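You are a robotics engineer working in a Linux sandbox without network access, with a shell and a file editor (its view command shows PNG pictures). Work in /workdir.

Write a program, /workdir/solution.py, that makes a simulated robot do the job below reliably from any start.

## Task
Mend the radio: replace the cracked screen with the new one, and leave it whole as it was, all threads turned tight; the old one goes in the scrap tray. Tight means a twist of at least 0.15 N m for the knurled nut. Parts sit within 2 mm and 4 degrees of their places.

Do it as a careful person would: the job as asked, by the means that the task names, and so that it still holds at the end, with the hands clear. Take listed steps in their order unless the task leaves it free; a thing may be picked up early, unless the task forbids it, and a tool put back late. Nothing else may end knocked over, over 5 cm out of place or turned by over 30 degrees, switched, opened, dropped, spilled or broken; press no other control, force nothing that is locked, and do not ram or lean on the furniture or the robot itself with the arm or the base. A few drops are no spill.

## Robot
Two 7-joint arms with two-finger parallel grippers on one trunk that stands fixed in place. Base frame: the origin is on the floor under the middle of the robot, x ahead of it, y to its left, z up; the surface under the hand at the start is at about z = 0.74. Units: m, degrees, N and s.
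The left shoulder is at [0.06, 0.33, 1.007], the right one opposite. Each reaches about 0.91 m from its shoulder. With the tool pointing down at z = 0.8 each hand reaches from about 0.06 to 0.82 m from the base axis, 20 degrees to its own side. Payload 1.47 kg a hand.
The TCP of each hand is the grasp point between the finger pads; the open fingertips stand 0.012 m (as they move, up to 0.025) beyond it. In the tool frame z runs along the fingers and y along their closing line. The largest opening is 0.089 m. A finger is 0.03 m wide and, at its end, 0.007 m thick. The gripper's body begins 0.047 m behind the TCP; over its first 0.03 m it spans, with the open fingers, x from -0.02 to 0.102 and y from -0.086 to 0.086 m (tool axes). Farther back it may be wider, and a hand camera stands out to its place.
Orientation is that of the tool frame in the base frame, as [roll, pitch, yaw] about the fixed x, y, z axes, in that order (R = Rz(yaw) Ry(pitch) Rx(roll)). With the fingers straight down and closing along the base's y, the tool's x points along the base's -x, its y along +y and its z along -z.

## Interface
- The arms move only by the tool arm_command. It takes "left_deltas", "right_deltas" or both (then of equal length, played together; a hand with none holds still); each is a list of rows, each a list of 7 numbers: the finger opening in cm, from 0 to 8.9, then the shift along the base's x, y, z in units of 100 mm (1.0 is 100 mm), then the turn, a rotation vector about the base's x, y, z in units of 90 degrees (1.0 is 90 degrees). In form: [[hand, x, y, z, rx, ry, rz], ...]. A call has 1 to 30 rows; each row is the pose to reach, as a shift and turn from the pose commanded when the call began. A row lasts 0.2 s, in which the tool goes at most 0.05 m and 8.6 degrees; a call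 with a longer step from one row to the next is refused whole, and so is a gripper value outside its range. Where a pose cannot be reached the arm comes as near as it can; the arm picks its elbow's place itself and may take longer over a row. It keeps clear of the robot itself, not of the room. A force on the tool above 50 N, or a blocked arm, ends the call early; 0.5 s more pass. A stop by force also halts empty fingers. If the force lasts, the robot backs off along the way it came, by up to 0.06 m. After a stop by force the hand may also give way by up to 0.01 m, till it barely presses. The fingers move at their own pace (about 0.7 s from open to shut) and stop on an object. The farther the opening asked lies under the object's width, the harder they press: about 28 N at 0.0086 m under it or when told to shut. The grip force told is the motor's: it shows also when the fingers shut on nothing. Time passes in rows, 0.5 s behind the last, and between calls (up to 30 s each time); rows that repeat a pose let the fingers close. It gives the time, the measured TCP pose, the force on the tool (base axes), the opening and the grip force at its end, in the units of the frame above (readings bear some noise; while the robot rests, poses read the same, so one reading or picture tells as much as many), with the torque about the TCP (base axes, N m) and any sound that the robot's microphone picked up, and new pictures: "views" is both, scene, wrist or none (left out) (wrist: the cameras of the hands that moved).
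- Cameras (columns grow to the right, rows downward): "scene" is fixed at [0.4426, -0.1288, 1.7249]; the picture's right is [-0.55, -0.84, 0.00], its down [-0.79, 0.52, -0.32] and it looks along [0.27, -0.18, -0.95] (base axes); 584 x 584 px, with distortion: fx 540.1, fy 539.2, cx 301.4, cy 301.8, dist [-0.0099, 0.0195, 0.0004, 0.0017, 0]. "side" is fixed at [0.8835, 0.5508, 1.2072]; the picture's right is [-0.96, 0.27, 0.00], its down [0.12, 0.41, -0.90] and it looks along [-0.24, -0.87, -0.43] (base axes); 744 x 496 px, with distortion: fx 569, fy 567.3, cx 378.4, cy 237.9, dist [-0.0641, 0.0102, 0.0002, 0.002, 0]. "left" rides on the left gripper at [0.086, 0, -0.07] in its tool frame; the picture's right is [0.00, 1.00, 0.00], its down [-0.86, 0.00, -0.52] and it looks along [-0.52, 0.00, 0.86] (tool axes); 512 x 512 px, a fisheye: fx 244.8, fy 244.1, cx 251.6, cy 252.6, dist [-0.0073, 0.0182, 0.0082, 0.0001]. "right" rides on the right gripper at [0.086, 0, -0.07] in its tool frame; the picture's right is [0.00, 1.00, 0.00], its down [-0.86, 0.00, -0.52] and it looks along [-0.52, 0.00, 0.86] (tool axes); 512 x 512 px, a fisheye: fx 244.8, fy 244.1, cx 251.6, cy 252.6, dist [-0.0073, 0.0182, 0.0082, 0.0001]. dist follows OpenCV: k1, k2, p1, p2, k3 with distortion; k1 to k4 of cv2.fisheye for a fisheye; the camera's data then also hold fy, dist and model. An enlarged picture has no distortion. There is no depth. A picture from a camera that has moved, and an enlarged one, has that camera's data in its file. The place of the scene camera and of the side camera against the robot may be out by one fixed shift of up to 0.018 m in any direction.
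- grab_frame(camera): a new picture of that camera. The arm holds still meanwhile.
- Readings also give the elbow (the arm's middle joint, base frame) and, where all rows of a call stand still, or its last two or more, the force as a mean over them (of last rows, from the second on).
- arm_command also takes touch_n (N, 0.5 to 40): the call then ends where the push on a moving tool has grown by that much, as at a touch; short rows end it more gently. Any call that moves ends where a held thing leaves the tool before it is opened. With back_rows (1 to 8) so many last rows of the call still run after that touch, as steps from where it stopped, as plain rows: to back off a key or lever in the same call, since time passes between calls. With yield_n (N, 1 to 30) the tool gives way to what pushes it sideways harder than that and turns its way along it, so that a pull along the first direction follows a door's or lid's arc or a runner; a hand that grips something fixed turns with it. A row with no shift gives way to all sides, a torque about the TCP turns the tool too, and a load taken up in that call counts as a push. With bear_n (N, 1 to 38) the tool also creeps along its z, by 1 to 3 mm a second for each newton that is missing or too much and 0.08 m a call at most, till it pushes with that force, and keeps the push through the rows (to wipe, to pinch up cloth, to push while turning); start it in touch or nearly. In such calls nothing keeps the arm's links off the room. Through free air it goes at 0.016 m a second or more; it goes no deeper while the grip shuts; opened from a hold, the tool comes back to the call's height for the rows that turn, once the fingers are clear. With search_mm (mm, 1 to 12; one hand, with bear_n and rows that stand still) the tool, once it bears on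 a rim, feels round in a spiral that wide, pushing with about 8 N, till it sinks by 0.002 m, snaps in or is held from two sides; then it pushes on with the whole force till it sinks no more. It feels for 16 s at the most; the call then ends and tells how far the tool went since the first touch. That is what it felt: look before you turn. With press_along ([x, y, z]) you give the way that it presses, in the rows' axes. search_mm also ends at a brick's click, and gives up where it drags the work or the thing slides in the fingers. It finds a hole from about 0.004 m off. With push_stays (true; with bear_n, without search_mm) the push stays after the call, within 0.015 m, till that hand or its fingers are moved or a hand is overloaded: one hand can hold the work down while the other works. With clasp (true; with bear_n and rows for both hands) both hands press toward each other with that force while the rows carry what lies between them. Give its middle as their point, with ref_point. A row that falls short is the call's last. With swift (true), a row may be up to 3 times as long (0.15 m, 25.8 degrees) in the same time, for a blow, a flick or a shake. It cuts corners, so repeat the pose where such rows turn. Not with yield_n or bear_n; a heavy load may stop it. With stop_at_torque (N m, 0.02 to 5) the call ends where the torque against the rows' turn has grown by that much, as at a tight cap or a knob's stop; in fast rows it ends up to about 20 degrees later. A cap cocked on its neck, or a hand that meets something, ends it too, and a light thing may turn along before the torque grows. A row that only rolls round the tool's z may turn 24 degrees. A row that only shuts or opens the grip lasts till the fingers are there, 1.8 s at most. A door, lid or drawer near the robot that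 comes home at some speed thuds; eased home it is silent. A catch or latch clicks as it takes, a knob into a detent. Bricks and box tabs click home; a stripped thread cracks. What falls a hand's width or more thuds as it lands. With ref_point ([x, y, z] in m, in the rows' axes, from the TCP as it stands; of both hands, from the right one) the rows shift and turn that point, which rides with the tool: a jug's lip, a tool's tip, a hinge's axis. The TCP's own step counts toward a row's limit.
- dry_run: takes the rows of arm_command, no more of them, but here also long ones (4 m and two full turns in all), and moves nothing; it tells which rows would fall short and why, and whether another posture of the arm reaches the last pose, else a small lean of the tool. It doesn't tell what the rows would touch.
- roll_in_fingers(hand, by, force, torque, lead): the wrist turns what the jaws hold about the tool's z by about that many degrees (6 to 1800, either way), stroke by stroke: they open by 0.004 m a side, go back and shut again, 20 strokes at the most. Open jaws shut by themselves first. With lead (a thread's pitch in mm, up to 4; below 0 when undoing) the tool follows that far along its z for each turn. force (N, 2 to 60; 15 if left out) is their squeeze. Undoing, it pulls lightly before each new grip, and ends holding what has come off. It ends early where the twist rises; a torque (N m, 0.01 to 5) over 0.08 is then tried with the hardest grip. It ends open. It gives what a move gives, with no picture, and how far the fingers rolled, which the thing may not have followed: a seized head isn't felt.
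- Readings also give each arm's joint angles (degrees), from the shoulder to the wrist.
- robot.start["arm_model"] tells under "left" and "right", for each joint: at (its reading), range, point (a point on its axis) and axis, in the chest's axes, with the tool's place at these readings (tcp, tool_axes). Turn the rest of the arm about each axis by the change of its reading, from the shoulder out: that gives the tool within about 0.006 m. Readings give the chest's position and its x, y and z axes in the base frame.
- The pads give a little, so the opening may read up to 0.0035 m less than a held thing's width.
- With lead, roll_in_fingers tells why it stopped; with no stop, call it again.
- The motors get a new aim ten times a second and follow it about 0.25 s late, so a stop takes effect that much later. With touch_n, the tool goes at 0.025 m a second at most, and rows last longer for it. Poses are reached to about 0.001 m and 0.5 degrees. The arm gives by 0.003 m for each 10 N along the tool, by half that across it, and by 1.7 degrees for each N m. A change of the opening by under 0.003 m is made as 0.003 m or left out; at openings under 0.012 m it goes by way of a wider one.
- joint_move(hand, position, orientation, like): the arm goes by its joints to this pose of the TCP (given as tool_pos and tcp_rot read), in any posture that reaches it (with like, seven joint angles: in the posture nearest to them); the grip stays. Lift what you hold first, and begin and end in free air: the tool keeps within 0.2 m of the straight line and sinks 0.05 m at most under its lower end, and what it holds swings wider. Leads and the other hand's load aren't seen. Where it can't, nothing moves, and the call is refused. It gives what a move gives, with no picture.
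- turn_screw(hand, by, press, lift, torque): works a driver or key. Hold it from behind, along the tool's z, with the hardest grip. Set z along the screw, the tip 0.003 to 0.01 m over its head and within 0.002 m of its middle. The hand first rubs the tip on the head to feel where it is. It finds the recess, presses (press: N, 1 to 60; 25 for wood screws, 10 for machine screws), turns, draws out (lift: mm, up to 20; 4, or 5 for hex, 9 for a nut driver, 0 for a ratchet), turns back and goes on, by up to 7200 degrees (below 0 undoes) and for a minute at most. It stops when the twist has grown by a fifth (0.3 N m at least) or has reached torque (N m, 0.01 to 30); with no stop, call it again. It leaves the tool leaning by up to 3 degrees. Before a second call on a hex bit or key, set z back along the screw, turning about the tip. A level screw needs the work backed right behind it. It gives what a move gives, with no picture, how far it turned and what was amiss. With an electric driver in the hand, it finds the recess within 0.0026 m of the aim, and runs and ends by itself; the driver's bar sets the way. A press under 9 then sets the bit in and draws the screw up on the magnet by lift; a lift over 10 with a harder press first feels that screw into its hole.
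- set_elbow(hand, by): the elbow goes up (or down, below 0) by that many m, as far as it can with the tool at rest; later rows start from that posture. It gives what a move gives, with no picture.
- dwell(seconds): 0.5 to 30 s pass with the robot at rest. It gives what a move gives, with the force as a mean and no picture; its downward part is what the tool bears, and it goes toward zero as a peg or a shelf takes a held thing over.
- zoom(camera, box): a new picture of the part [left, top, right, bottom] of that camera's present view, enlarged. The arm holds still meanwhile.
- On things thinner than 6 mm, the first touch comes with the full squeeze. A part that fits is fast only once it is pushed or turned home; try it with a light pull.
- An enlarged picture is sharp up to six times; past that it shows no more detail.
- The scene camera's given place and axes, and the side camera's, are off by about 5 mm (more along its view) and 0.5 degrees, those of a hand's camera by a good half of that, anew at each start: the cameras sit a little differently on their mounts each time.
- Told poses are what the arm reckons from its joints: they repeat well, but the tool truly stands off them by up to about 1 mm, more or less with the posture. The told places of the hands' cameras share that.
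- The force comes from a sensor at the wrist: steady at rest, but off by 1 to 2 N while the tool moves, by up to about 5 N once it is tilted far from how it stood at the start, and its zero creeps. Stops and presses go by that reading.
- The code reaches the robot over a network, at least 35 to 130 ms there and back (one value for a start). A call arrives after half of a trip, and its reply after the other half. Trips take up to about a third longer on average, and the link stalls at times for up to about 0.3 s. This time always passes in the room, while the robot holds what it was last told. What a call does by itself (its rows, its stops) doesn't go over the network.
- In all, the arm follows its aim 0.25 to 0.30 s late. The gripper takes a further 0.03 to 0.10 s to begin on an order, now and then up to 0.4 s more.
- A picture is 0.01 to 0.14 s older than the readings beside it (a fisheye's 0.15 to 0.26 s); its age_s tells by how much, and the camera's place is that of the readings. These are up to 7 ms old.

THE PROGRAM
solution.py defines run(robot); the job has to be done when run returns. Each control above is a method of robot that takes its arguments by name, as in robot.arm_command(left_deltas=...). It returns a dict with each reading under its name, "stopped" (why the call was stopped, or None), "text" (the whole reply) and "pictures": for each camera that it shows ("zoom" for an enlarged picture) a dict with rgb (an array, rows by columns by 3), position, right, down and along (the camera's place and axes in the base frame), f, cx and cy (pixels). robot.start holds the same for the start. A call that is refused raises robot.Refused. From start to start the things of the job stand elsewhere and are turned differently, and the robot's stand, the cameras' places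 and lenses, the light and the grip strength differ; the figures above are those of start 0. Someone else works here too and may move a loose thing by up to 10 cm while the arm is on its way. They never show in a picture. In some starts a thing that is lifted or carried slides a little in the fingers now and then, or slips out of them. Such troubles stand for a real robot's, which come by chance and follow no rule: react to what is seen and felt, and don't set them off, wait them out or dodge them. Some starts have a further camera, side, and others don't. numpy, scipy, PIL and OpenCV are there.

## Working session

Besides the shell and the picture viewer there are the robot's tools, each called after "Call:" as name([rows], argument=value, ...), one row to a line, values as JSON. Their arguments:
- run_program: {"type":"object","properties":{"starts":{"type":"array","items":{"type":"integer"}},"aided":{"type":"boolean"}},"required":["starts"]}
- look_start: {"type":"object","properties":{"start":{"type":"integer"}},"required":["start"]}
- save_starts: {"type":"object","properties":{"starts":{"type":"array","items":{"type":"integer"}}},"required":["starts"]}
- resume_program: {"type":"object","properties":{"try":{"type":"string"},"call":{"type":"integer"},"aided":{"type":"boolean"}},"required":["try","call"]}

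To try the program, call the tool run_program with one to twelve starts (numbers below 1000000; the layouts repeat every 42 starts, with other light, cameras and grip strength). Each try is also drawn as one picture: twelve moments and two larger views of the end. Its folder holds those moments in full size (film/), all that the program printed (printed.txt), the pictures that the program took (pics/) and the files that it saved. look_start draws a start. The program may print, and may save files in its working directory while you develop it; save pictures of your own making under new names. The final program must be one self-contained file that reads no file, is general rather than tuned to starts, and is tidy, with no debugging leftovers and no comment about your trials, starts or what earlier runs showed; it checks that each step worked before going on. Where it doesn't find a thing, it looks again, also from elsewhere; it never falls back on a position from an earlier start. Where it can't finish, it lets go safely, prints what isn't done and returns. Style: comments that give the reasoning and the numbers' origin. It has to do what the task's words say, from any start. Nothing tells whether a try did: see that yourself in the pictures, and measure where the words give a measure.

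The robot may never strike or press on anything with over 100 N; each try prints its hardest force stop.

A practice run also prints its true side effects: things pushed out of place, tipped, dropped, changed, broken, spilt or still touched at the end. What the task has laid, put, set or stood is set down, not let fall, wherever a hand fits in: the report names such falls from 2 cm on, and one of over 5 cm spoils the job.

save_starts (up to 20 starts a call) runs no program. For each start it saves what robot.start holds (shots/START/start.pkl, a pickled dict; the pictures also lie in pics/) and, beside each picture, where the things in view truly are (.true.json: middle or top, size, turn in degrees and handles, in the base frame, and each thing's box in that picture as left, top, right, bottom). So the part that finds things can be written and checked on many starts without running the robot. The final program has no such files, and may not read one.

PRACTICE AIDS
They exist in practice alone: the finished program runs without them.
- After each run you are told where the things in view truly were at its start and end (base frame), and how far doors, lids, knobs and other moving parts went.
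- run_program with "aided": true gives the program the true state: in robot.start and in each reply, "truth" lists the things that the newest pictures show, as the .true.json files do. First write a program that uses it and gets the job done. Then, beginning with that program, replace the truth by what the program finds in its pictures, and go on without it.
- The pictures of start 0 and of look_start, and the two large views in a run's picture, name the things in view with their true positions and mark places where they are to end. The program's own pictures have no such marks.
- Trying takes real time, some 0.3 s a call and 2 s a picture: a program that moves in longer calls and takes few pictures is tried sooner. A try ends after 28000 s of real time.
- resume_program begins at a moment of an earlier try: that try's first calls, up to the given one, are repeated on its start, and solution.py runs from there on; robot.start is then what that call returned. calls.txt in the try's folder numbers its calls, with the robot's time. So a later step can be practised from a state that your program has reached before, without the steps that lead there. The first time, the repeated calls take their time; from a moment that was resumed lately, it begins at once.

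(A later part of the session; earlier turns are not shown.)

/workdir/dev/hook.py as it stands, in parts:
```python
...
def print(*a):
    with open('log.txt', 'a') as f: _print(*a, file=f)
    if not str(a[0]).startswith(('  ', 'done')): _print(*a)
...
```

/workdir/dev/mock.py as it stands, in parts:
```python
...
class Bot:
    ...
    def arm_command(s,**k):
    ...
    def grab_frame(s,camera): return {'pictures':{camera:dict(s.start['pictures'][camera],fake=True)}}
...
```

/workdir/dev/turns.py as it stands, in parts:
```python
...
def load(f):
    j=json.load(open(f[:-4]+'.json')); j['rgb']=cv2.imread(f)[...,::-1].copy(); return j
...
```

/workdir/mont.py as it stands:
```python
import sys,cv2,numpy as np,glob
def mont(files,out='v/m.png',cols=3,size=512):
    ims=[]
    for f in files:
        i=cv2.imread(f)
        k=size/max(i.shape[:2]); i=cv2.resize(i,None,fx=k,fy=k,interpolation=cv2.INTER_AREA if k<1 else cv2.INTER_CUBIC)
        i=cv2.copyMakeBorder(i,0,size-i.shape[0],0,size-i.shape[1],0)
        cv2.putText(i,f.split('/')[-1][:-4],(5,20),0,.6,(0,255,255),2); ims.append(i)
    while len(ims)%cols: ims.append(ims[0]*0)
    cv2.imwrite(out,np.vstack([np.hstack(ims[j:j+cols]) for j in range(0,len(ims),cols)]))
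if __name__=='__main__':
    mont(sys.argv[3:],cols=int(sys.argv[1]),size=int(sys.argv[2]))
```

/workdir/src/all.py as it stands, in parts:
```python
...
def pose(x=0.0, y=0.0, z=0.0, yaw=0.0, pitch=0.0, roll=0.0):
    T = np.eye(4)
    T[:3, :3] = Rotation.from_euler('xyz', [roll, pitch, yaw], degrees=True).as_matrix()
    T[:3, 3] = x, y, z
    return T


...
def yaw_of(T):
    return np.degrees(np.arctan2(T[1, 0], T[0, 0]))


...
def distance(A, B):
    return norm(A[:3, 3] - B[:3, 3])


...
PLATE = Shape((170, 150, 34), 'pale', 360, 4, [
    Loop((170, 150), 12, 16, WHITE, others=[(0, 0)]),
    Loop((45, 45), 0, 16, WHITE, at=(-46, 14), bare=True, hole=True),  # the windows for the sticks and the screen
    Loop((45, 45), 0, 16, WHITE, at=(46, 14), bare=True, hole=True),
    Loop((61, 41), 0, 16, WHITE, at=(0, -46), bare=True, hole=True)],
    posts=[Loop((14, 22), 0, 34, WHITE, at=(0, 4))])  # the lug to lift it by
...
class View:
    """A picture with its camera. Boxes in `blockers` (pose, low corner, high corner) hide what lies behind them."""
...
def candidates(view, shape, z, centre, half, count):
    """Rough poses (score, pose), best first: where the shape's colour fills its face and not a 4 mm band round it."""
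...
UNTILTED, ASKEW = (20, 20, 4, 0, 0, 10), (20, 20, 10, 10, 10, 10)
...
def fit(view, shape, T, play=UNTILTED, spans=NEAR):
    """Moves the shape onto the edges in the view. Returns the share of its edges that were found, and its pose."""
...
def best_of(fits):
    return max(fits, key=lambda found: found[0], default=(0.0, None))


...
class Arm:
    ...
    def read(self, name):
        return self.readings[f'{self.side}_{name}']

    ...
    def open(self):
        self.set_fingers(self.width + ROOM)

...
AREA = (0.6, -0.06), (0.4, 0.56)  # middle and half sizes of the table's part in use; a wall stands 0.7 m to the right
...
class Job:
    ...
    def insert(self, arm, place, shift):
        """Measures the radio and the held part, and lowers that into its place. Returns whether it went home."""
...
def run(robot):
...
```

View /workdir/runs/055_start243/film/11_776s.png

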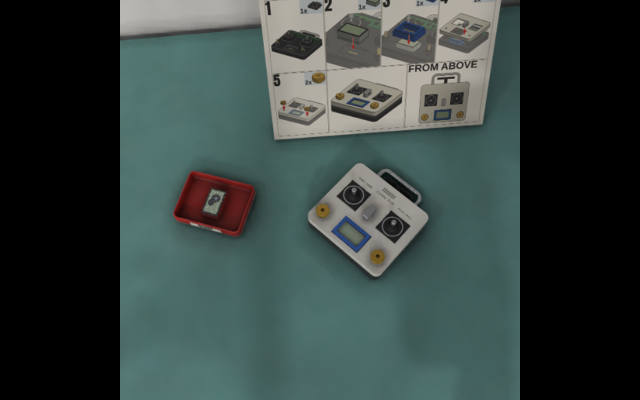

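```bash
cd /workdir && cat > dev/turnstat.py <<'E'
"""Radio's turn between the first and last film picture of each whole run."""
import sys, json, glob, re, os, numpy as np, cv2
from multiprocessing import Pool
sys.path.insert(0,'src')
from all import *
def one(d):
    try:
        if 'the radio is mended' not in open(d+'/printed.txt').read(): return None
        j=json.load(open(sorted(glob.glob(d+'/pics/*_scene.json'))[0]))
        films=sorted(glob.glob(d+'/film/*.png'))
        res=[]
        for f in (films[0],films[-1]):
            im=cv2.imread(f)[:,120:520,::-1]
            v=View(dict(j,rgb=cv2.resize(im,(584,584),interpolation=cv2.INTER_CUBIC)))
            cs=candidates(v,PLATE,0.766,*AREA,4) if not res else candidates(v,PLATE,0.766,res[0][1][:2,3],(0.06,0.06),1)
            b=best_of(fit(v,PLATE,T@pose(yaw=a),UNTILTED,(8,6,4,3)) for _,T in cs for a in (0,180)) if 0 else None
            fs=[(s,fit(v,PLATE,T,UNTILTED,(8,6,4,3))[1]) for s,T in cs[:1]]
            res.append(fs[0])
        return d, (yaw_of(res[1][1])-yaw_of(res[0][1])+90)%180-90, distance(res[0][1],res[1][1])*1000, res[0][0], res[1][0]
    except Exception as e: return None
if __name__=='__main__':
    ds=[d for d in sorted(glob.glob('runs/*')) if len(sys.argv)<2 or d[5:8]>=sys.argv[1]]
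    r=[x for x in Pool(2).map(one,ds) if x]
    print(len(r), np.histogram([x[1] for x in r],[-90,-30,-20,-15,-10,-6,-3,0,3,6,90]))
    for x in sorted(r,key=lambda x:-abs(x[1]))[:20]: print('%s turn %.1f shift %.0f  score %.2f %.2f'%x)
E
time python dev/turnstat.py
```

```text
173 (array([  3,   1,   1,   1,   1,   2, 105,  52,   2,   5]), array([-90, -30, -20, -15, -10,  -6,  -3,   0,   3,   6,  90]))
runs/041_start219 turn -89.6 shift 198  score 0.62 0.18
runs/042_start205 turn 86.9 shift 101  score 0.57 0.19
runs/041_start208 turn 85.5 shift 138  score 0.63 0.22
runs/022_start11 turn -53.8 shift 85  score 0.59 0.53
runs/042_start221 turn -41.8 shift 154  score 0.59 0.10
runs/041_start213 turn -23.4 shift 182  score 0.63 0.15
runs/042_start213 turn -17.2 shift 176  score 0.63 0.19
runs/055_start243 turn -11.1 shift 13  score 0.57 0.53
runs/049_start189 turn 8.5 shift 25  score 0.61 0.60
runs/049_start191 turn 8.1 shift 21  score 0.67 0.58
runs/055_start240 turn -7.8 shift 5  score 0.59 0.55
runs/032_start140 turn 6.4 shift 11  score 0.62 0.61
runs/049_start185 turn 4.8 shift 26  score 0.56 0.54
runs/033_start142 turn 4.5 shift 26  score 0.52 0.50
runs/035_start157 turn -3.4 shift 2  score 0.65 0.63
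runs/040_start216 turn -3.0 shift 4  score 0.58 0.57
runs/035_start156 turn -2.8 shift 2  score 0.58 0.54
runs/045_start167 turn -2.1 shift 1  score 0.57 0.54
runs/056_start243 turn -2.0 shift 6  score 0.57 0.54
runs/026_start91 turn -2.0 shift 2  score 0.47 0.52
real	4m11.492s
user	7m14.162s
sys	0m10.041s
```

```bash
cd /workdir && f=""; for d in 041_start219 042_start205 041_start208 022_start11 042_start221 041_start213; do f="$f $(ls runs/$d/film/*.png | head -1) $(ls runs/$d/film/*.png | tail -1)"; echo $d $(ls runs/$d/film | head -1) $(ls runs/$d/film | tail -1) $(wc -l < runs/$d/calls.txt); done; python mont.py 4 400 $f
```

```text
041_start219 00_0s.png 11_405s.png 231
042_start205 00_0s.png 11_417s.png 230
041_start208 00_0s.png 11_358s.png 209
022_start11 00_0s.png 11_947s.png 562
042_start221 00_0s.png 11_475s.png 264
041_start213 00_0s.png 11_405s.png 234
```

View /workdir/v/m.png

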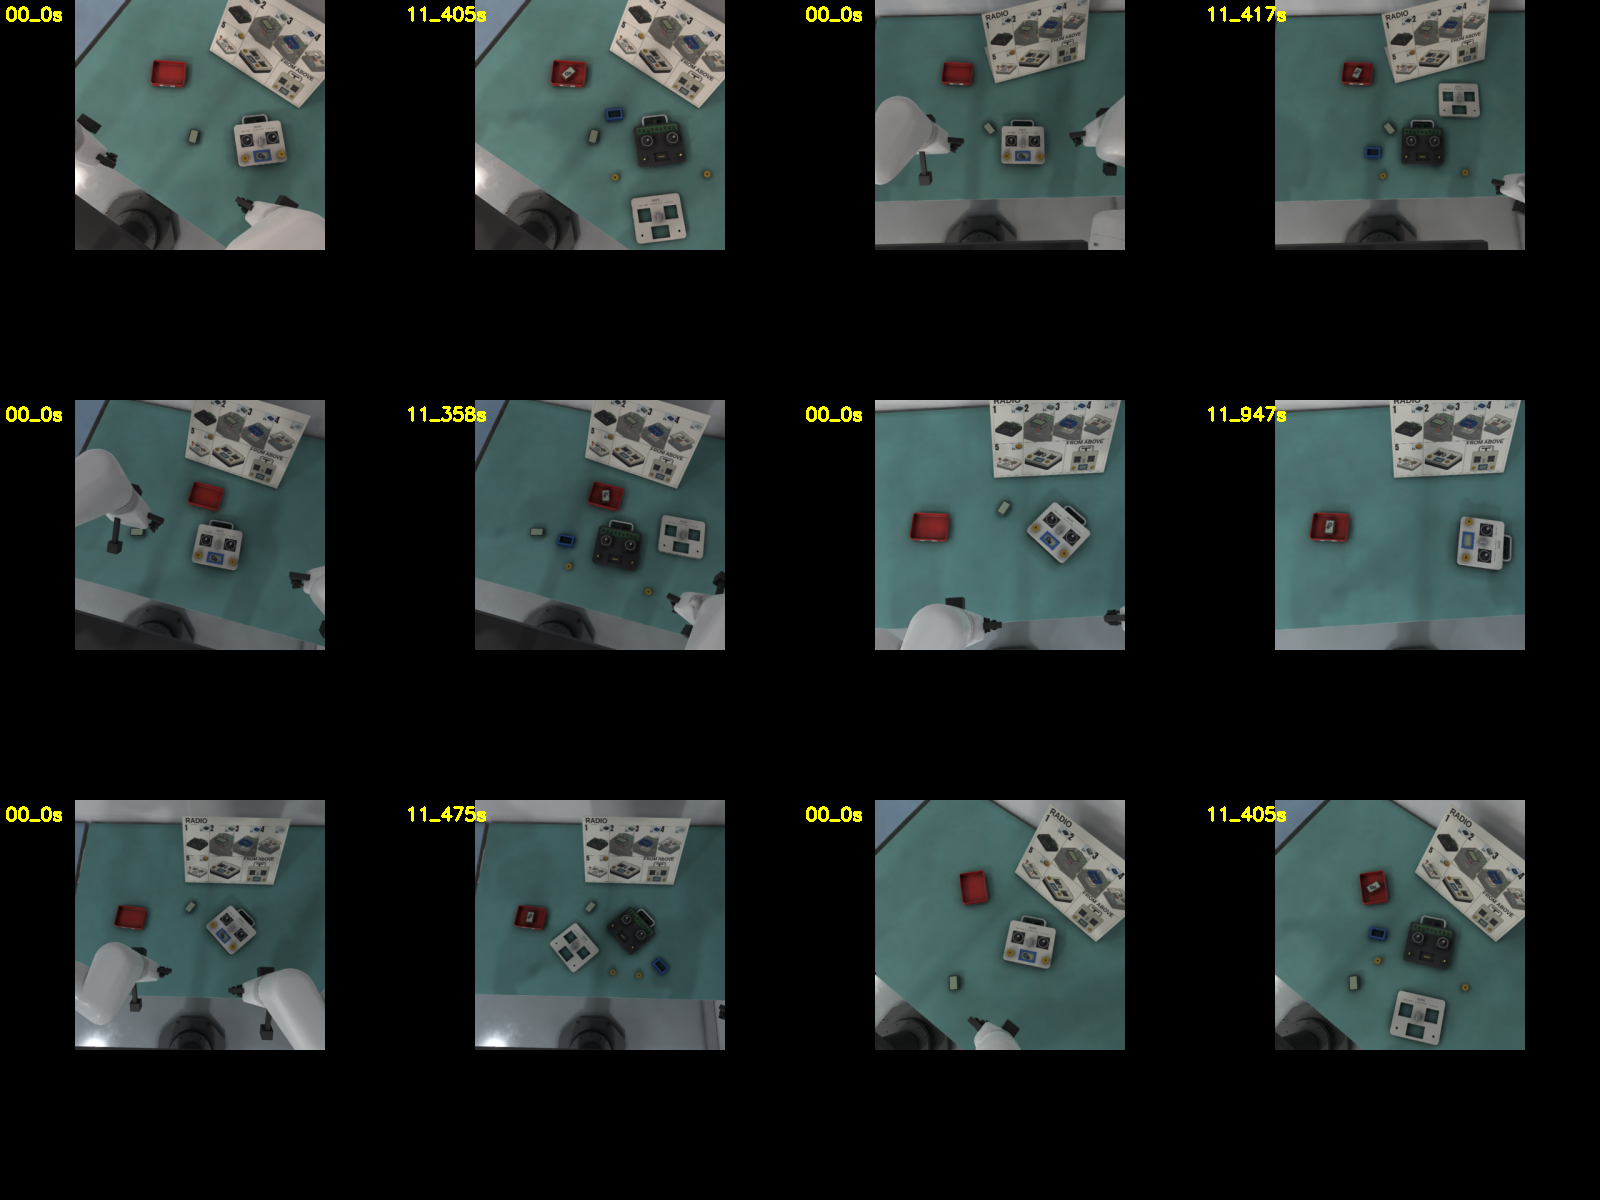

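```bash
cd /workdir && ls runs/022_start11 | grep -v -E "jpg|pkl|png"; cat runs/022_start11/printed.txt | tail -20 | cut -c1-200; grep -n -E "roll 1 |stop_at|step " runs/022_start11/log.txt | cut -c1-215 | tail -70; grep -n -A32 "def screw_on" runs/022_start11/solution.py
```

```text
calls.txt
film
log.txt
pics
printed.txt
solution.py
    [ 929.3 #551] r move 1 [ 4.13  0.    0.   -0.83  0.   -0.    0.  ]  -> [ 568.9 -204.1  810. ] [-179.9, -0.2, 168.2] F [-0.4, 0.0, 0.3] Mz 0.0 w 0.0411 g 0.1 j -12 25 28 -142 | 
    [ 930.3 #552] r set_fingers 1 [0. 0. 0. 0. 0. 0. 0.]  -> [ 569.2 -204.1  809.3] [-179.9, -0.2, 168.2] F [-0.3, 0.0, 0.4] Mz -0.03 w 0.0248 g 27.8 j -12 25 28 -142 | 
    [ 933.2 #553] r roll 26 [   0.    0.    0.    0.    0.    0. -300.] {'stop_at_torque': 0.2} -> [ 568.2 -202.9  809. ] [-179.9, -0.2, 66.6] F [-1.1, 1.4, 0.4] Mz -0.16 w 0.0237 g 27.8 j 3 22 11 -48
    [ 934.1 #554] r roll 1 [ 0.    0.    0.    0.   -0.    0.02 -6.  ]  -> [ 568.2 -202.9  809. ] [-179.9, -0.2, 61.2] F [-1.3, 0.0, 0.3] Mz 0.21 w 0.0237 g 28.1 j 4 22 10 -43 | 
    [ 934.9 #555] r roll 1 [ 0.    0.    0.    0.   -0.    0.02 -6.  ]  -> [ 568.2 -203.   808.9] [-179.9, -0.2, 55.5] F [-1.0, -0.2, 0.1] Mz 0.25 w 0.0241 g 27.8 j 5 22 9 -38 | 
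    [ 935.9 #556] r set_fingers 1 [4.13 0.   0.   0.   0.   0.   0.  ]  -> [ 568.2 -203.   809. ] [-179.9, -0.2, 55.0] F [-0.3, 0.0, 0.3] Mz 0.01 w 0.0411 g 0.0 j 5 22 9 -37 | 
done: screw the right nut on tight
  [ 935.9 #556] step see that the cracked screen still lies in the tray
    [ 937.1 #557] r move 3 [ 4.13  0.    0.   35.    0.    0.    0.  ]  -> [ 568.3 -203.3  843.9] [-179.9, -0.2, 55.0] F [-0.3, 0.1, 0.3] Mz 0.01 w 0.0411 g 0.1 j 4 19 9 -38 | 
    [ 940.6 #558] r move 14 [  4.13  85.84 408.38  34.74  22.23 -19.98 -12.32]  -> [653.5 205.6 878.7] [179.9, -29.9, 42.4] F [-0.6, -1.0, 0.7] Mz 0.01 w 0.0411 g 0.1 j 37 54 7 3 | 
  [ 940.6 #559] recog TRAY sight<look (716.0 261.3 738.9 | 0.0 0.0 83.5) d (0.3 -0.3 -1.1 | 0.0 0.0 -0.1) q 0.89 pic 559
    [ 942.1 #560] r move 4 [  4.13  -0.71  -0.72 -34.73  -3.31   3.71  -0.09]  -> [653.3 204.8 844.3] [179.9, -25.2, 42.4] F [-0.7, -0.9, 0.7] Mz 0.0 w 0.0411 g 0.2 j 38 60 7 3 | 
  [ 942.1 #561] recog SCREEN sight<look (715.2 261.1 743.3 | 0.0 0.0 174.2) d (0.2 -0.2 3.3 | 0.0 0.0 0.0) q 1.00 pic 561
done: see that the cracked screen still lies in the tray
  [ 942.1 #561] step free the hands
  [ 942.1 #561] step take the right hand away
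    [ 947.3 #562] r move 22 [   4.13 -323.21 -654.8   205.91   -3.46   26.4   -68.04]  -> [ 330.6 -449.6 1049.6] [-180.0, 0.3, -27.0] F [-0.1, -0.1, 0.3] Mz 0.0 w 0.0411 g 0.0 j 9 -40 -23 19 | 
  [ 947.3 #562] step take the left hand away
the radio is mended
END clock 947.3 calls 562
1:  [   0.0 #0] step find the radio
23:  [  30.6 #19] step find the scrap tray and the new screen
44:  [  70.9 #37] step unscrew the left nut
106:  [ 176.6 #95] step unscrew the right nut
168:  [ 280.3 #153] step take out the face plate
188:  [ 306.4 #170] step take out the screen frame
209:  [ 333.3 #187] step put the cracked screen in the scrap tray
257:  [ 408.5 #229] step fit the new screen
333:  [ 494.2 #283] step fit the screen frame
359:  [ 524.8 #305] step fit the face plate
386:  [ 557.7 #328] step screw the left nut on tight
539:    [ 733.0 #443] r roll 13 [   0.    0.    0.    0.    0.    0. -300.] {'stop_at_torque': 0.2} -> [ 695.2 -230.1  813.8] [180.0, -0.1, -137.8] F [-0.9, 0.2, 0.2] Mz 0.0 w 0.0248 g 28.0 j 27 46 -26 134 | 
544:    [ 742.4 #448] r roll 13 [   0.    0.    0.    0.    0.    0. -300.] {'stop_at_torque': 0.2} -> [ 695.  -230.2  812.9] [179.8, 0.0, -137.9] F [-2.0, -1.2, 0.4] Mz 0.04 w 0.0241 g 27.6 j 27 46 -25 135 | 
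549:    [ 751.9 #453] r roll 13 [   0.    0.    0.    0.    0.    0. -300.] {'stop_at_torque': 0.2} -> [ 695.4 -230.2  811.5] [-179.9, 0.1, -137.9] F [-0.8, 0.3, 0.0] Mz -0.02 w 0.0244 g 27.4 j 28 46 -26 134 | 
554:    [ 764.3 #458] r roll 26 [   0.    0.    0.    0.    0.    0. -300.] {'stop_at_torque': 0.2} -> [ 695.  -230.   811.1] [180.0, 0.1, -138.3] F [-1.8, -1.5, -0.1] Mz -0.01 w 0.0248 g 28.0 j 27 46 -26 135 | 
559:    [ 777.4 #463] r roll 26 [   0.    0.    0.    0.    0.    0. -300.] {'stop_at_torque': 0.2} -> [ 694.7 -229.8  810.2] [-179.9, 0.3, -137.7] F [0.8, 0.2, 0.0] Mz 0.0 w 0.0241 g 28.4 j 27 46 -25 134 | 
564:    [ 791.0 #468] r roll 26 [   0.    0.    0.    0.    0.    0. -300.] {'stop_at_torque': 0.2} -> [ 695.  -229.5  809.4] [179.9, 0.1, -137.9] F [0.6, 0.7, -0.1] Mz 0.0 w 0.0244 g 28.0 j 27 46 -26 134 | 
569:    [ 800.2 #473] r roll 26 [   0.    0.    0.    0.    0.    0. -300.] {'stop_at_torque': 0.2} -> [ 694.9 -228.7  808.7] [179.9, 0.0, 82.4] F [-0.8, 0.4, 0.9] Mz -0.11 w 0.0248 g 27.4 j -1 44 14 -66 | stopped i
570:    [ 801.0 #474] r roll 1 [ 0.    0.    0.    0.    0.01 -0.   -6.  ]  -> [ 694.9 -228.8  808.7] [179.9, 0.0, 76.5] F [-0.5, 0.6, 0.2] Mz 0.09 w 0.0248 g 27.6 j 0 44 13 -61 | 
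571:    [ 801.8 #475] r roll 1 [ 0.    0.    0.    0.    0.01 -0.   -6.  ]  -> [ 694.8 -229.2  808.7] [179.9, 0.0, 70.7] F [-0.1, -0.3, 0.0] Mz 0.02 w 0.0241 g 28.4 j 0 44 12 -55 | 
572:    [ 802.6 #476] r roll 1 [ 0.    0.    0.    0.    0.01 -0.   -6.  ]  -> [ 695.  -229.   808.7] [179.9, 0.0, 65.0] F [0.8, 0.5, 0.2] Mz 0.18 w 0.0237 g 28.0 j 0 44 11 -50 | 
573:    [ 803.5 #477] r roll 1 [ 0.    0.    0.    0.    0.01 -0.   -6.  ]  -> [ 695.  -229.1  808.7] [-180.0, 0.0, 59.0] F [-0.7, -0.3, 0.2] Mz 0.2 w 0.0237 g 28.4 j 1 43 10 -45 | 
574:    [ 804.3 #478] r roll 1 [ 0.    0.    0.    0.    0.01 -0.   -6.  ]  -> [ 695.  -229.   808.7] [-180.0, -0.1, 53.2] F [0.3, 0.5, -0.1] Mz 0.3 w 0.0241 g 27.7 j 2 43 9 -39 | 
575:    [ 805.4 #479] r roll 1 [ 0.    0.    0.    0.    0.01 -0.   -6.  ]  -> [ 695.1 -229.   808.7] [-180.0, -0.1, 47.2] F [0.0, 0.0, -0.1] Mz 0.41 w 0.0241 g 27.6 j 3 43 8 -34 | 
578:  [ 806.4 #480] step screw the right nut on tight
624:    [ 869.6 #523] r roll 13 [   0.    0.    0.    0.    0.    0. -300.] {'stop_at_torque': 0.2} -> [ 568.2 -203.9  813.5] [-180.0, 0.0, -132.0] F [-1.8, 2.6, 0.0] Mz 0.01 w 0.0248 g 28.1 j 33 23 -20 137 | 
629:    [ 878.8 #528] r roll 13 [   0.    0.    0.    0.    0.    0. -300.] {'stop_at_torque': 0.2} -> [ 568.6 -203.1  813.1] [179.9, 0.1, -131.8] F [0.2, 2.0, 0.0] Mz -0.01 w 0.0248 g 28.0 j 34 23 -21 137 | 
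634:    [ 888.1 #533] r roll 13 [   0.    0.    0.    0.    0.    0. -300.] {'stop_at_torque': 0.2} -> [ 568.4 -203.6  811.6] [-180.0, 0.0, -132.0] F [-2.1, 2.4, -0.1] Mz 0.03 w 0.0241 g 27.9 j 35 24 -23 136 | 
639:    [ 900.0 #538] r roll 26 [   0.    0.    0.    0.    0.    0. -300.] {'stop_at_torque': 0.2} -> [ 568.7 -203.4  811.7] [180.0, 0.1, -132.0] F [-1.0, 2.7, 0.2] Mz 0.01 w 0.0248 g 28.1 j 34 23 -21 137 | 
644:    [ 912.1 #543] r roll 26 [   0.    0.    0.    0.    0.    0. -300.] {'stop_at_torque': 0.2} -> [ 567.8 -204.1  810.5] [179.8, -0.1, -132.1] F [-2.3, 2.4, 0.3] Mz -0.02 w 0.0248 g 27.9 j 35 24 -22 136 | 
649:    [ 924.2 #548] r roll 26 [   0.    0.    0.    0.    0.    0. -300.] {'stop_at_torque': 0.2} -> [ 568.1 -203.3  809.4] [-180.0, 0.1, -131.7] F [-1.9, 2.1, 0.1] Mz 0.01 w 0.0237 g 26.8 j 36 24 -23 136 | 
654:    [ 933.2 #553] r roll 26 [   0.    0.    0.    0.    0.    0. -300.] {'stop_at_torque': 0.2} -> [ 568.2 -202.9  809. ] [-179.9, -0.2, 66.6] F [-1.1, 1.4, 0.4] Mz -0.16 w 0.0237 g 27.8 j 3 22 11 -48 | stopped 
655:    [ 934.1 #554] r roll 1 [ 0.    0.    0.    0.   -0.    0.02 -6.  ]  -> [ 568.2 -202.9  809. ] [-179.9, -0.2, 61.2] F [-1.3, 0.0, 0.3] Mz 0.21 w 0.0237 g 28.1 j 4 22 10 -43 | 
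656:    [ 934.9 #555] r roll 1 [ 0.    0.    0.    0.   -0.    0.02 -6.  ]  -> [ 568.2 -203.   808.9] [-179.9, -0.2, 55.5] F [-1.0, -0.2, 0.1] Mz 0.25 w 0.0241 g 27.8 j 5 22 9 -38 | 
659:  [ 935.9 #556] step see that the cracked screen still lies in the tray
666:  [ 942.1 #561] step free the hands
667:  [ 942.1 #561] step take the right hand away
669:  [ 947.3 #562] step take the left hand away
1090:    def screw_on(self, nut):
1091-        """Runs the nut down till the twist rises, then goes on in small steps and reads the twist at rest each time."""
1092-        self.install(nut)
1093-        arm = self.grip_nut(nut, -140)
1094-        if nut.turned >= THREAD:
1095-            self.catch_thread(arm, nut)
1096-        room, firm, feel = STROKE, 0, 0
1097-        while firm < 2:
1098-            if nut.turned < -3 * STROKE:
1099-                nut.turned = 0
1100-                raise Trouble(f'the {nut.name} does not come tight')
1101-            if room < 6:
1102-                self.regrip(arm, nut, STROKE - room)
1103-                room = STROKE
1104-            before = yaw_of(arm.aim)
1105-            if feel:  # a stop comes late and lets the twist off; 8 steps take that up again, or show it was false
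1106-                arm.roll(-6)
1107-                twist = arm.read('moment')[2] - arm.idle_twist
1108-                firm += twist >= TIGHT
1109-                feel = 8 if twist > TIGHT / 2 else feel - 1
1110-            elif arm.roll(-room, 23.9 if nut.turned > 3 * STROKE else 12, stop_at_torque=TIGHT):
1111-                feel = 8
1112-            turn = (before - yaw_of(arm.aim) + 20) % 360 - 20
1113-            room, nut.turned = room - turn, nut.turned - turn
1114-        arm.open()
1115-        if nut.turned > 3 * STROKE:  # the thread may catch up to a turn early or late, but no more
1116-            self.unscrew(nut)
1117-            raise Trouble(f'the {nut.name} jammed on its way down')
1118-
1119-    # ------------------------------------------------------------ the other parts
1120-
1121-    def remove(self, part):
1122-        if part.fitted:
```

```bash
cd /workdir && python - <<'E'
import re,glob,numpy as np
# sequences of twist readings in the small steps, per nut, over all logged runs of the present scheme
seqs=[]
for f in sorted(glob.glob('runs/*/log.txt')):
    if f[5:8]<'026': continue
    cur=[];idle=None;last=None
    for l in open(f):
        m=re.search(r'Mz (-?[\d.]+) w ([\d.]+)',l)
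        if ' r roll 1 [' in l and '-6.' in l.split('->')[0]:
            cur.append(round(float(m[1])-idle,2)); w=m[2]
        else:
            if cur and 'step' in l: seqs.append((f[5:-8],w,cur)); cur=[]
            if m and ' r move' in l and float(m[2])>0.035: idle=float(m[1])
print(len(seqs), np.bincount([len(s[2]) for s in seqs]))
mx=np.array([max(s[2]) for s in seqs]); print(np.percentile(mx,[0,5,25,50,75,95,100]))
for s in sorted(seqs,key=lambda s:-len(s[2]))[:25]: print(s)
E
```

```text
232 [  0   0 156  33   4  19  18   2]
[0.21 0.24 0.27 0.3  0.33 0.37 0.41]
('030_start107', '0.0239', [0.2, 0.05, 0.06, 0.03, 0.19, 0.28, 0.32])
('031_start116', '0.024', [0.27, 0.13, 0.13, 0.09, 0.16, 0.16, 0.39])
('026_start93', '0.0241', [0.1, 0.04, 0.14, 0.17, 0.3, 0.27])
('026_start97', '0.024', [0.07, 0.02, 0.14, 0.17, 0.32, 0.38])
('030_start104', '0.024', [0.18, 0.1, 0.07, 0.14, 0.23, 0.25])
('030_start107', '0.0239', [0.1, 0.07, -0.03, 0.18, 0.27, 0.3])
('030_start112', '0.0239', [0.23, 0.12, 0.11, -0.05, 0.17, 0.23])
('032_start133', '0.0239', [0.08, 0.21, 0.1, 0.05, 0.12, 0.24])
('033_start144', '0.0239', [0.27, 0.18, 0.12, 0.07, 0.03, 0.3])
('035_start152', '0.024', [0.04, 0.14, 0.18, 0.2, 0.23, 0.27])
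('035_start156', '0.0241', [0.25, 0.19, 0.1, 0.04, 0.13, 0.3])
('035_start157', '0.0239', [0.05, 0.0, 0.19, 0.16, 0.28, 0.33])
('035_start159', '0.0239', [0.08, -0.01, 0.12, 0.19, 0.23, 0.31])
('044_start228', '0.0242', [0.24, 0.11, 0.12, 0.0, 0.19, 0.29])
('045_start162', '0.0239', [0.1, -0.01, 0.15, 0.19, 0.29, 0.32])
('045_start168', '0.0239', [0.12, 0.05, 0.15, 0.19, 0.22, 0.32])
('046_start182', '0.0241', [0.14, 0.16, 0.08, -0.01, 0.24, 0.38])
('049_start184', '0.0241', [0.18, 0.18, 0.09, 0.01, 0.27, 0.36])
('049_start188', '0.0241', [0.14, 0.12, 0.03, 0.2, 0.23, 0.33])
('054_start127', '0.0241', [0.27, 0.17, 0.15, 0.09, -0.03, 0.24])
('026_start96', '0.0237', [0.23, 0.16, 0.09, 0.01, 0.27])
('026_start98', '0.0237', [0.27, 0.18, 0.09, 0.05, 0.22])
('026_start99', '0.0241', [0.24, 0.18, 0.12, 0.04, 0.2])
('030_start103', '0.0236', [0.25, 0.15, 0.09, -0.04, 0.23])
('031_start119', '0.0239', [0.09, -0.02, 0.15, 0.25, 0.26])
```

```bash
cd /workdir && sed -n '386,540p' runs/022_start11/log.txt | grep -E "PLATE|^[a-z]|roll 13" | cut -c1-200
```

```text
  [ 560.8 #330] recog PLATE sight<look (665.1 -192.2 765.8 | 0.0 0.0 -138.1) d (-0.4 -0.3 -0.2 | 0.0 0.0 -0.1) q 1.00 pic 330
  [ 576.5 #341] fit PLATE confirm<confirm_radio (664.8 -192.2 765.7 | 0.0 0.0 -138.1) d (0.3 -0.3 -0.1 | 0.0 0.0 0.0) q 0.96 pic 341
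  [ 576.5 #341] fit PLATE confirm<confirm_radio (664.8 -192.2 765.7 | 0.0 0.0 -138.1) d (0.3 -0.3 -0.1 | 0.0 0.0 0.0) q 0.96 pic 341
screw the left nut on tight: the left nut does not sit in its seat
screw the left nut on tight: the left nut slipped out of the fingers
screw the left nut on tight: the right arm did not get where it was sent
  [ 665.2 #399] recog PLATE sight<look (622.5 -265.6 765.6 | 0.0 0.0 167.5) d (80.4 26.4 -0.4 | 0.0 0.0 -54.4) q 1.00 pic 399
  [ 667.6 #401] recog PLATE sight<look (622.5 -265.1 765.8 | 0.0 0.0 167.4) d (0.1 -0.4 -0.2 | 0.0 0.0 -0.1) q 1.00 pic 401
  [ 686.4 #414] fit PLATE confirm<confirm_radio (622.3 -265.3 766.0 | 0.0 0.0 167.5) d (0.2 0.2 0.2 | 0.0 0.0 0.0) q 1.00 pic 414
  [ 686.4 #414] fit PLATE confirm<confirm_radio (622.3 -265.3 766.0 | 0.0 0.0 167.5) d (0.2 0.2 0.2 | 0.0 0.0 0.0) q 1.00 pic 414
  [ 705.9 #426] recog PLATE sight<look (622.1 -265.6 765.9 | 0.0 0.0 167.6) d (0.1 0.3 -0.1 | 0.0 0.0 0.1) q 1.00 pic 426
  [ 710.3 #429] fit PLATE confirm<confirm_radio (621.3 -264.9 765.3 | 0.0 0.0 167.5) d (0.9 -0.5 -0.7 | 0.0 0.0 -0.0) q 0.96 pic 429
  [ 710.3 #429] fit PLATE confirm<confirm_radio (621.3 -264.9 765.3 | 0.0 0.0 167.5) d (0.9 -0.5 -0.7 | 0.0 0.0 -0.0) q 0.96 pic 429
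    [ 721.1 #436] r roll 13 [   0.    0.    0.    0.    0.    0. -300.]  -> [ 695.  -230.3  814.5] [-179.9, 0.2, -138.0] F [-0.5, 0.7, 0.6] Mz 0.0 w 0.0244 g 27.5 j 28 46 -26 134 | 
    [ 727.4 #440] r roll 13 [  4.13   0.     0.     0.    -0.    -0.   300.  ]  -> [ 695.  -230.3  814.5] [179.8, 0.2, 162.3] F [-0.5, 0.0, -0.2] Mz 0.01 w 0.0414 g 0.0 j -11 46 29 -140 | 
    [ 733.0 #443] r roll 13 [   0.    0.    0.    0.    0.    0. -300.] {'stop_at_torque': 0.2} -> [ 695.2 -230.1  813.8] [180.0, -0.1, -137.8] F [-0.9, 0.2, 0.2] Mz 0.0 w 0.0248 g 28.0 j 27 46 -26 13
```

```bash
cd /workdir && cat > solution.py <<'E'
import numpy as np
def run(robot):
    def tr(r):
        return [(t['name'][:6], [round(v*1000,1) for v in t.get('centre', t.get('middle', t.get('top')))], t.get('yaw', t.get('turn'))) for t in r.get('truth', []) if t['name'] in ('knurled nut', 'face plate')]
    def show(tag, r):
        print(tag, np.array(r['right_tool_pos']) * 1000, r['right_tcp_rot'][2], r['right_ft_force'], r['right_moment'][2], r['right_grip_width'], (r['stopped'] or '')[:30], tr(r))
    show('start', robot.start)
    print(tr(robot.grab_frame(camera='right')))
    show('stroke', robot.arm_command(right_deltas=[[0, 0, 0, 0, 0, 0, -300 / 90 * (i + 1) / 26] for i in range(26)], stop_at_torque=0.2, views='wrist'))
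    for i in range(8):
        show(i, robot.arm_command(right_deltas=[[0, 0, 0, 0, 0, 0, -6 / 90]], views='wrist'))
E
```

```text
(no output)
```

Call:
resume_program(try="runs/055_start243", call=374, aided=true)

```text
start 243: the program ran to its end; ended at 639 s after 10 calls; force stops 0; side effects: rr nut0 is still touched; picture: runs/057_start243/film.png
truly, at the start (base frame, m): radio body middle [0.725, -0.247, 0.773], turned -127.0 degrees; new screen middle [0.528, -0.183, 0.749], turned 129.0 degrees; screen frame middle [0.673, -0.207, 0.775], turned -127.0 degrees; face plate middle [0.709, -0.235, 0.783], turned -127.0 degrees; knurled nut middle [0.708, -0.154, 0.789], turned -127.0 degrees; knurled nut middle [0.631, -0.256, 0.789], turned -127.0 degrees; cracked screen middle [0.673, -0.207, 0.77], turned -127.0 degrees; scrap top [0.765, 0.048, 0.744], turned -112.0 degrees
truly, at the end (base frame, m): radio body middle [0.708, -0.248, 0.773], turned -139.0 degrees; new screen middle [0.665, -0.198, 0.77], turned 41.0 degrees; screen frame middle [0.665, -0.199, 0.775], turned -139.0 degrees; face plate middle [0.695, -0.233, 0.783], turned -139.0 degrees; knurled nut middle [0.711, -0.153, 0.789], turned -64.0 degrees; knurled nut middle [0.435, -0.255, 0.747], turned -36.0 degrees; cracked screen middle [0.764, 0.048, 0.753], turned 158.0 degrees; scrap top [0.765, 0.048, 0.744], turned -112.0 degrees; scrap tray middle [0.765, 0.048, 0.752], turned -112.0 degrees; leaflet middle [0.986, -0.285, 0.873], turned -91.0 degrees
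start [ 709.1 -159.3  811.4] 172.5 [0.0, -6.9, 1.3] 0.01 0.0245  [('face p', [695.0, -239.0, 783.0], -133.0), ('knurle', [703.0, -158.0, 789.0], 132.0), ('knurle', [435.0, -255.0, 747.0], -36.0)]
[('face p', [695.0, -239.0, 783.0], -133.0), ('knurle', [703.0, -158.0, 789.0], 132.0), ('knurle', [435.0, -255.0, 747.0], -36.0)]
stroke [ 708.  -150.1  810.6] -18.8 [-0.1, -1.5, 0.4] -0.17 0.0236 stopped in row 18 (right hand) [('face p', [697.0, -231.0, 783.0], -139.0), ('knurle', [714.0, -151.0, 789.0], -54.0), ('knurle', [435.0, -255.0, 747.0], -36.0)]
0 [ 708.  -149.4  810.2] -24.0 [2.9, -1.5, -0.3] 0.29 0.0239  [('face p', [697.0, -231.0, 783.0], -139.0), ('knurle', [714.0, -151.0, 789.0], -58.0), ('knurle', [435.0, -255.0, 747.0], -36.0)]
1 [ 708.2 -148.7  810.3] -29.6 [1.8, -0.4, -0.1] 0.33 0.0239  [('face p', [697.0, -231.0, 783.0], -139.0), ('knurle', [714.0, -151.0, 789.0], -62.0), ('knurle', [435.0, -255.0, 747.0], -36.0)]
2 [ 707.9 -147.6  810.3] -35.8 [2.3, 1.5, 0.1] 0.29 0.0245  [('face p', [697.0, -231.0, 783.0], -139.0), ('knurle', [714.0, -151.0, 789.0], -63.0), ('knurle', [435.0, -255.0, 747.0], -36.0)]
3 [ 707.6 -146.6  810.4] -41.9 [1.8, 4.0, -0.1] 0.25 0.0248  [('face p', [697.0, -231.0, 783.0], -139.0), ('knurle', [714.0, -151.0, 789.0], -64.0), ('knurle', [435.0, -255.0, 747.0], -36.0)]
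4 [ 707.8 -146.1  810.4] -48.0 [3.5, 4.2, 0.1] 0.2 0.0248  [('face p', [697.0, -232.0, 783.0], -139.0), ('knurle', [714.0, -152.0, 789.0], -64.0), ('knurle', [435.0, -255.0, 747.0], -36.0)]
5 [ 707.5 -145.7  810.4] -54.2 [2.0, 4.4, 0.0] 0.12 0.0248  [('face p', [696.0, -232.0, 783.0], -139.0), ('knurle', [713.0, -152.0, 789.0], -64.0), ('knurle', [435.0, -255.0, 747.0], -36.0)]
6 [ 707.5 -145.9  810.3] -60.2 [2.2, 3.6, -0.3] 0.01 0.0239  [('face p', [696.0, -233.0, 783.0], -139.0), ('knurle', [712.0, -152.0, 789.0], -63.0), ('knurle', [435.0, -255.0, 747.0], -36.0)]
7 [ 707.6 -146.6  810.3] -65.9 [2.9, 2.1, -0.4] 0.3 0.0239  [('face p', [695.0, -233.0, 783.0], -139.0), ('knurle', [711.0, -153.0, 789.0], -64.0), ('knurle', [435.0, -255.0, 747.0], -36.0)]
```

```bash
cd /workdir && cat > solution.py <<'E'
import numpy as np
def run(robot):
    def tr(r):
        return [(t['name'][:6], [round(v*1000,1) for v in t.get('centre', t.get('middle', t.get('top')))], t.get('yaw', t.get('turn'))) for t in r.get('truth', []) if t['name'] in ('knurled nut', 'face plate')]
    r = robot.start
    print(np.array(r['right_tool_pos']) * 1000, r['right_tcp_rot'], r['right_ft_force'], r['right_moment'], r['right_grip_width'], r['right_joint angles'], (r['stopped'] or '')[:200], r['text'].split('chest axes')[-1][60:400])
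    print(tr(robot.grab_frame(camera='right')))
E
```

```text
(no output)
```

Call:
resume_program(try="runs/055_start243", call=344, aided=true)

```text
start 243: the program ran to its end; ended at 563 s after 1 calls; force stops 0; side effects: rr nut0 is still touched; picture: runs/058_start243/film.png
truly, at the start (base frame, m): radio body middle [0.725, -0.247, 0.773], turned -127.0 degrees; new screen middle [0.528, -0.183, 0.749], turned 129.0 degrees; screen frame middle [0.673, -0.207, 0.775], turned -127.0 degrees; face plate middle [0.709, -0.235, 0.783], turned -127.0 degrees; knurled nut middle [0.708, -0.154, 0.789], turned -127.0 degrees; knurled nut middle [0.631, -0.256, 0.789], turned -127.0 degrees; cracked screen middle [0.673, -0.207, 0.77], turned -127.0 degrees; scrap top [0.765, 0.048, 0.744], turned -112.0 degrees
truly, at the end (base frame, m): radio body middle [0.723, -0.245, 0.773], turned -127.0 degrees; new screen middle [0.671, -0.205, 0.77], turned 53.0 degrees; screen frame middle [0.671, -0.206, 0.775], turned -127.0 degrees; face plate middle [0.707, -0.234, 0.783], turned -127.0 degrees; knurled nut middle [0.707, -0.152, 0.794], turned 42.0 degrees; knurled nut middle [0.435, -0.255, 0.747], turned -36.0 degrees; cracked screen middle [0.764, 0.048, 0.753], turned 158.0 degrees; scrap top [0.765, 0.048, 0.744], turned -112.0 degrees; scrap tray middle [0.765, 0.048, 0.752], turned -112.0 degrees; leaflet middle [0.986, -0.285, 0.873], turned -91.0 degrees
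[ 707.5 -153.4  815.7] [179.9, -0.3, 172.8] [0.1, -0.7, 0.1] [0.09, 0.03, 0.0] 0.0248 [-6.0, 55.5, 35.9, 67.2, -31.5, 66.8, -142.8]  
[('face p', [707.0, -234.0, 783.0], -127.0), ('knurle', [707.0, -152.0, 794.0], 42.0), ('knurle', [435.0, -255.0, 747.0], -36.0)]
```

Call:
resume_program(try="runs/055_start243", call=359, aided=true)

```text
start 243: the program ran to its end; ended at 592 s after 1 calls; force stops 0; side effects: rr nut0 is still touched; picture: runs/059_start243/film.png
truly, at the start (base frame, m): radio body middle [0.725, -0.247, 0.773], turned -127.0 degrees; new screen middle [0.528, -0.183, 0.749], turned 129.0 degrees; screen frame middle [0.673, -0.207, 0.775], turned -127.0 degrees; face plate middle [0.709, -0.235, 0.783], turned -127.0 degrees; knurled nut middle [0.708, -0.154, 0.789], turned -127.0 degrees; knurled nut middle [0.631, -0.256, 0.789], turned -127.0 degrees; cracked screen middle [0.673, -0.207, 0.77], turned -127.0 degrees; scrap top [0.765, 0.048, 0.744], turned -112.0 degrees
truly, at the end (base frame, m): radio body middle [0.722, -0.245, 0.773], turned -128.0 degrees; new screen middle [0.67, -0.205, 0.77], turned 53.0 degrees; screen frame middle [0.67, -0.205, 0.775], turned -127.0 degrees; face plate middle [0.706, -0.233, 0.783], turned -127.0 degrees; knurled nut middle [0.706, -0.152, 0.791], turned -136.0 degrees; knurled nut middle [0.435, -0.255, 0.747], turned -36.0 degrees; cracked screen middle [0.764, 0.048, 0.753], turned 158.0 degrees; scrap top [0.765, 0.048, 0.744], turned -112.0 degrees; scrap tray middle [0.765, 0.048, 0.752], turned -112.0 degrees; leaflet middle [0.986, -0.285, 0.873], turned -91.0 degrees
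[ 707.7 -153.2  812.9] [180.0, -0.1, 172.9] [-0.1, 0.0, 0.0] [0.09, 0.02, 0.0] 0.0248 [-6.2, 55.7, 36.2, 67.5, -32.1, 66.4, -142.5]  
[('face p', [706.0, -233.0, 783.0], -127.0), ('knurle', [706.0, -152.0, 791.0], -136.0), ('knurle', [435.0, -255.0, 747.0], -36.0)]
```

Call:
resume_program(try="runs/055_start243", call=369, aided=true)

```text
start 243: the program ran to its end; ended at 616 s after 1 calls; force stops 0; side effects: rr nut0 is still touched; picture: runs/060_start243/film.png
truly, at the start (base frame, m): radio body middle [0.725, -0.247, 0.773], turned -127.0 degrees; new screen middle [0.528, -0.183, 0.749], turned 129.0 degrees; screen frame middle [0.673, -0.207, 0.775], turned -127.0 degrees; face plate middle [0.709, -0.235, 0.783], turned -127.0 degrees; knurled nut middle [0.708, -0.154, 0.789], turned -127.0 degrees; knurled nut middle [0.631, -0.256, 0.789], turned -127.0 degrees; cracked screen middle [0.673, -0.207, 0.77], turned -127.0 degrees; scrap top [0.765, 0.048, 0.744], turned -112.0 degrees
truly, at the end (base frame, m): radio body middle [0.715, -0.251, 0.773], turned -128.0 degrees; new screen middle [0.664, -0.21, 0.77], turned 52.0 degrees; screen frame middle [0.664, -0.211, 0.775], turned -128.0 degrees; face plate middle [0.7, -0.239, 0.783], turned -128.0 degrees; knurled nut middle [0.7, -0.157, 0.79], turned 65.0 degrees; knurled nut middle [0.435, -0.255, 0.747], turned -36.0 degrees; cracked screen middle [0.764, 0.048, 0.753], turned 158.0 degrees; scrap top [0.765, 0.048, 0.744], turned -112.0 degrees; scrap tray middle [0.765, 0.048, 0.752], turned -112.0 degrees; leaflet middle [0.986, -0.285, 0.873], turned -91.0 degrees
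[ 708.8 -159.1  811.7] [-179.7, 0.3, 172.6] [-2.4, -6.8, 3.3] [-0.14, 0.07, 0.06] 0.0236 [-5.9, 55.1, 34.6, 68.1, -31.2, 65.6, -142.9]  , 1.0]]
[('face p', [700.0, -239.0, 783.0], -128.0), ('knurle', [700.0, -157.0, 790.0], 65.0), ('knurle', [435.0, -255.0, 747.0], -36.0)]
```

Call:
resume_program(try="runs/055_start243", call=360, aided=true)

```text
start 243: the program ran to its end; ended at 598 s after 1 calls; force stops 0; side effects: rr nut0 is still touched; picture: runs/061_start243/film.png
truly, at the start (base frame, m): radio body middle [0.725, -0.247, 0.773], turned -127.0 degrees; new screen middle [0.528, -0.183, 0.749], turned 129.0 degrees; screen frame middle [0.673, -0.207, 0.775], turned -127.0 degrees; face plate middle [0.709, -0.235, 0.783], turned -127.0 degrees; knurled nut middle [0.708, -0.154, 0.789], turned -127.0 degrees; knurled nut middle [0.631, -0.256, 0.789], turned -127.0 degrees; cracked screen middle [0.673, -0.207, 0.77], turned -127.0 degrees; scrap top [0.765, 0.048, 0.744], turned -112.0 degrees
truly, at the end (base frame, m): radio body middle [0.722, -0.246, 0.773], turned -128.0 degrees; new screen middle [0.67, -0.205, 0.77], turned 52.0 degrees; screen frame middle [0.67, -0.206, 0.775], turned -128.0 degrees; face plate middle [0.706, -0.234, 0.783], turned -128.0 degrees; knurled nut middle [0.706, -0.152, 0.791], turned -77.0 degrees; knurled nut middle [0.435, -0.255, 0.747], turned -36.0 degrees; cracked screen middle [0.764, 0.048, 0.753], turned 158.0 degrees; scrap top [0.765, 0.048, 0.744], turned -112.0 degrees; scrap tray middle [0.765, 0.048, 0.752], turned -112.0 degrees; leaflet middle [0.986, -0.285, 0.873], turned -91.0 degrees
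[ 707.2 -151.2  811.6] [179.7, 0.1, -127.1] [0.0, 2.7, 0.0] [0.14, 0.04, 0.01] 0.0248 [26.6, 51.5, -18.1, 68.4, 16.2, 62.6, 134.6]  , 1.0]]
[('face p', [706.0, -234.0, 783.0], -128.0), ('knurle', [706.0, -152.0, 791.0], -77.0), ('knurle', [435.0, -255.0, 747.0], -36.0)]
```

Call:
resume_program(try="runs/055_start243", call=364, aided=true)

```text
start 243: the program ran to its end; ended at 604 s after 1 calls; force stops 0; side effects: rr nut0 is still touched; picture: runs/062_start243/film.png
truly, at the start (base frame, m): radio body middle [0.725, -0.247, 0.773], turned -127.0 degrees; new screen middle [0.528, -0.183, 0.749], turned 129.0 degrees; screen frame middle [0.673, -0.207, 0.775], turned -127.0 degrees; face plate middle [0.709, -0.235, 0.783], turned -127.0 degrees; knurled nut middle [0.708, -0.154, 0.789], turned -127.0 degrees; knurled nut middle [0.631, -0.256, 0.789], turned -127.0 degrees; cracked screen middle [0.673, -0.207, 0.77], turned -127.0 degrees; scrap top [0.765, 0.048, 0.744], turned -112.0 degrees
truly, at the end (base frame, m): radio body middle [0.72, -0.246, 0.773], turned -126.0 degrees; new screen middle [0.667, -0.207, 0.77], turned 54.0 degrees; screen frame middle [0.667, -0.207, 0.775], turned -126.0 degrees; face plate middle [0.703, -0.234, 0.783], turned -126.0 degrees; knurled nut middle [0.701, -0.153, 0.791], turned -76.0 degrees; knurled nut middle [0.435, -0.255, 0.747], turned -36.0 degrees; cracked screen middle [0.764, 0.048, 0.753], turned 158.0 degrees; scrap top [0.765, 0.048, 0.744], turned -112.0 degrees; scrap tray middle [0.765, 0.048, 0.752], turned -112.0 degrees; leaflet middle [0.986, -0.285, 0.873], turned -91.0 degrees
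[ 707.8 -154.3  811.8] [180.0, -0.1, 172.9] [-1.0, -2.7, 1.4] [0.04, 0.04, 0.01] 0.0239 [-5.9, 55.6, 35.5, 67.5, -31.6, 66.2, -142.9]  
[('face p', [703.0, -234.0, 783.0], -126.0), ('knurle', [701.0, -153.0, 791.0], -76.0), ('knurle', [435.0, -255.0, 747.0], -36.0)]
```

Call:
resume_program(try="runs/055_start243", call=365, aided=true)

```text
start 243: the program ran to its end; ended at 610 s after 1 calls; force stops 0; side effects: rr nut0 is still touched; picture: runs/063_start243/film.png
truly, at the start (base frame, m): radio body middle [0.725, -0.247, 0.773], turned -127.0 degrees; new screen middle [0.528, -0.183, 0.749], turned 129.0 degrees; screen frame middle [0.673, -0.207, 0.775], turned -127.0 degrees; face plate middle [0.709, -0.235, 0.783], turned -127.0 degrees; knurled nut middle [0.708, -0.154, 0.789], turned -127.0 degrees; knurled nut middle [0.631, -0.256, 0.789], turned -127.0 degrees; cracked screen middle [0.673, -0.207, 0.77], turned -127.0 degrees; scrap top [0.765, 0.048, 0.744], turned -112.0 degrees
truly, at the end (base frame, m): radio body middle [0.717, -0.251, 0.773], turned -129.0 degrees; new screen middle [0.667, -0.21, 0.771], turned 51.0 degrees; screen frame middle [0.666, -0.211, 0.775], turned -129.0 degrees; face plate middle [0.702, -0.239, 0.783], turned -129.0 degrees; knurled nut middle [0.704, -0.158, 0.79], turned -17.0 degrees; knurled nut middle [0.435, -0.255, 0.747], turned -36.0 degrees; cracked screen middle [0.764, 0.048, 0.753], turned 158.0 degrees; scrap top [0.765, 0.048, 0.744], turned -112.0 degrees; scrap tray middle [0.765, 0.048, 0.752], turned -112.0 degrees; leaflet middle [0.986, -0.285, 0.873], turned -91.0 degrees
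[ 707.9 -152.8  810.5] [179.7, 0.0, -127.0] [0.6, 2.1, 0.1] [0.26, 0.23, -0.03] 0.0239 [25.7, 51.5, -16.9, 68.2, 15.1, 62.6, 134.9]  
[('face p', [702.0, -239.0, 783.0], -129.0), ('knurle', [704.0, -158.0, 790.0], -17.0), ('knurle', [435.0, -255.0, 747.0], -36.0)]
```

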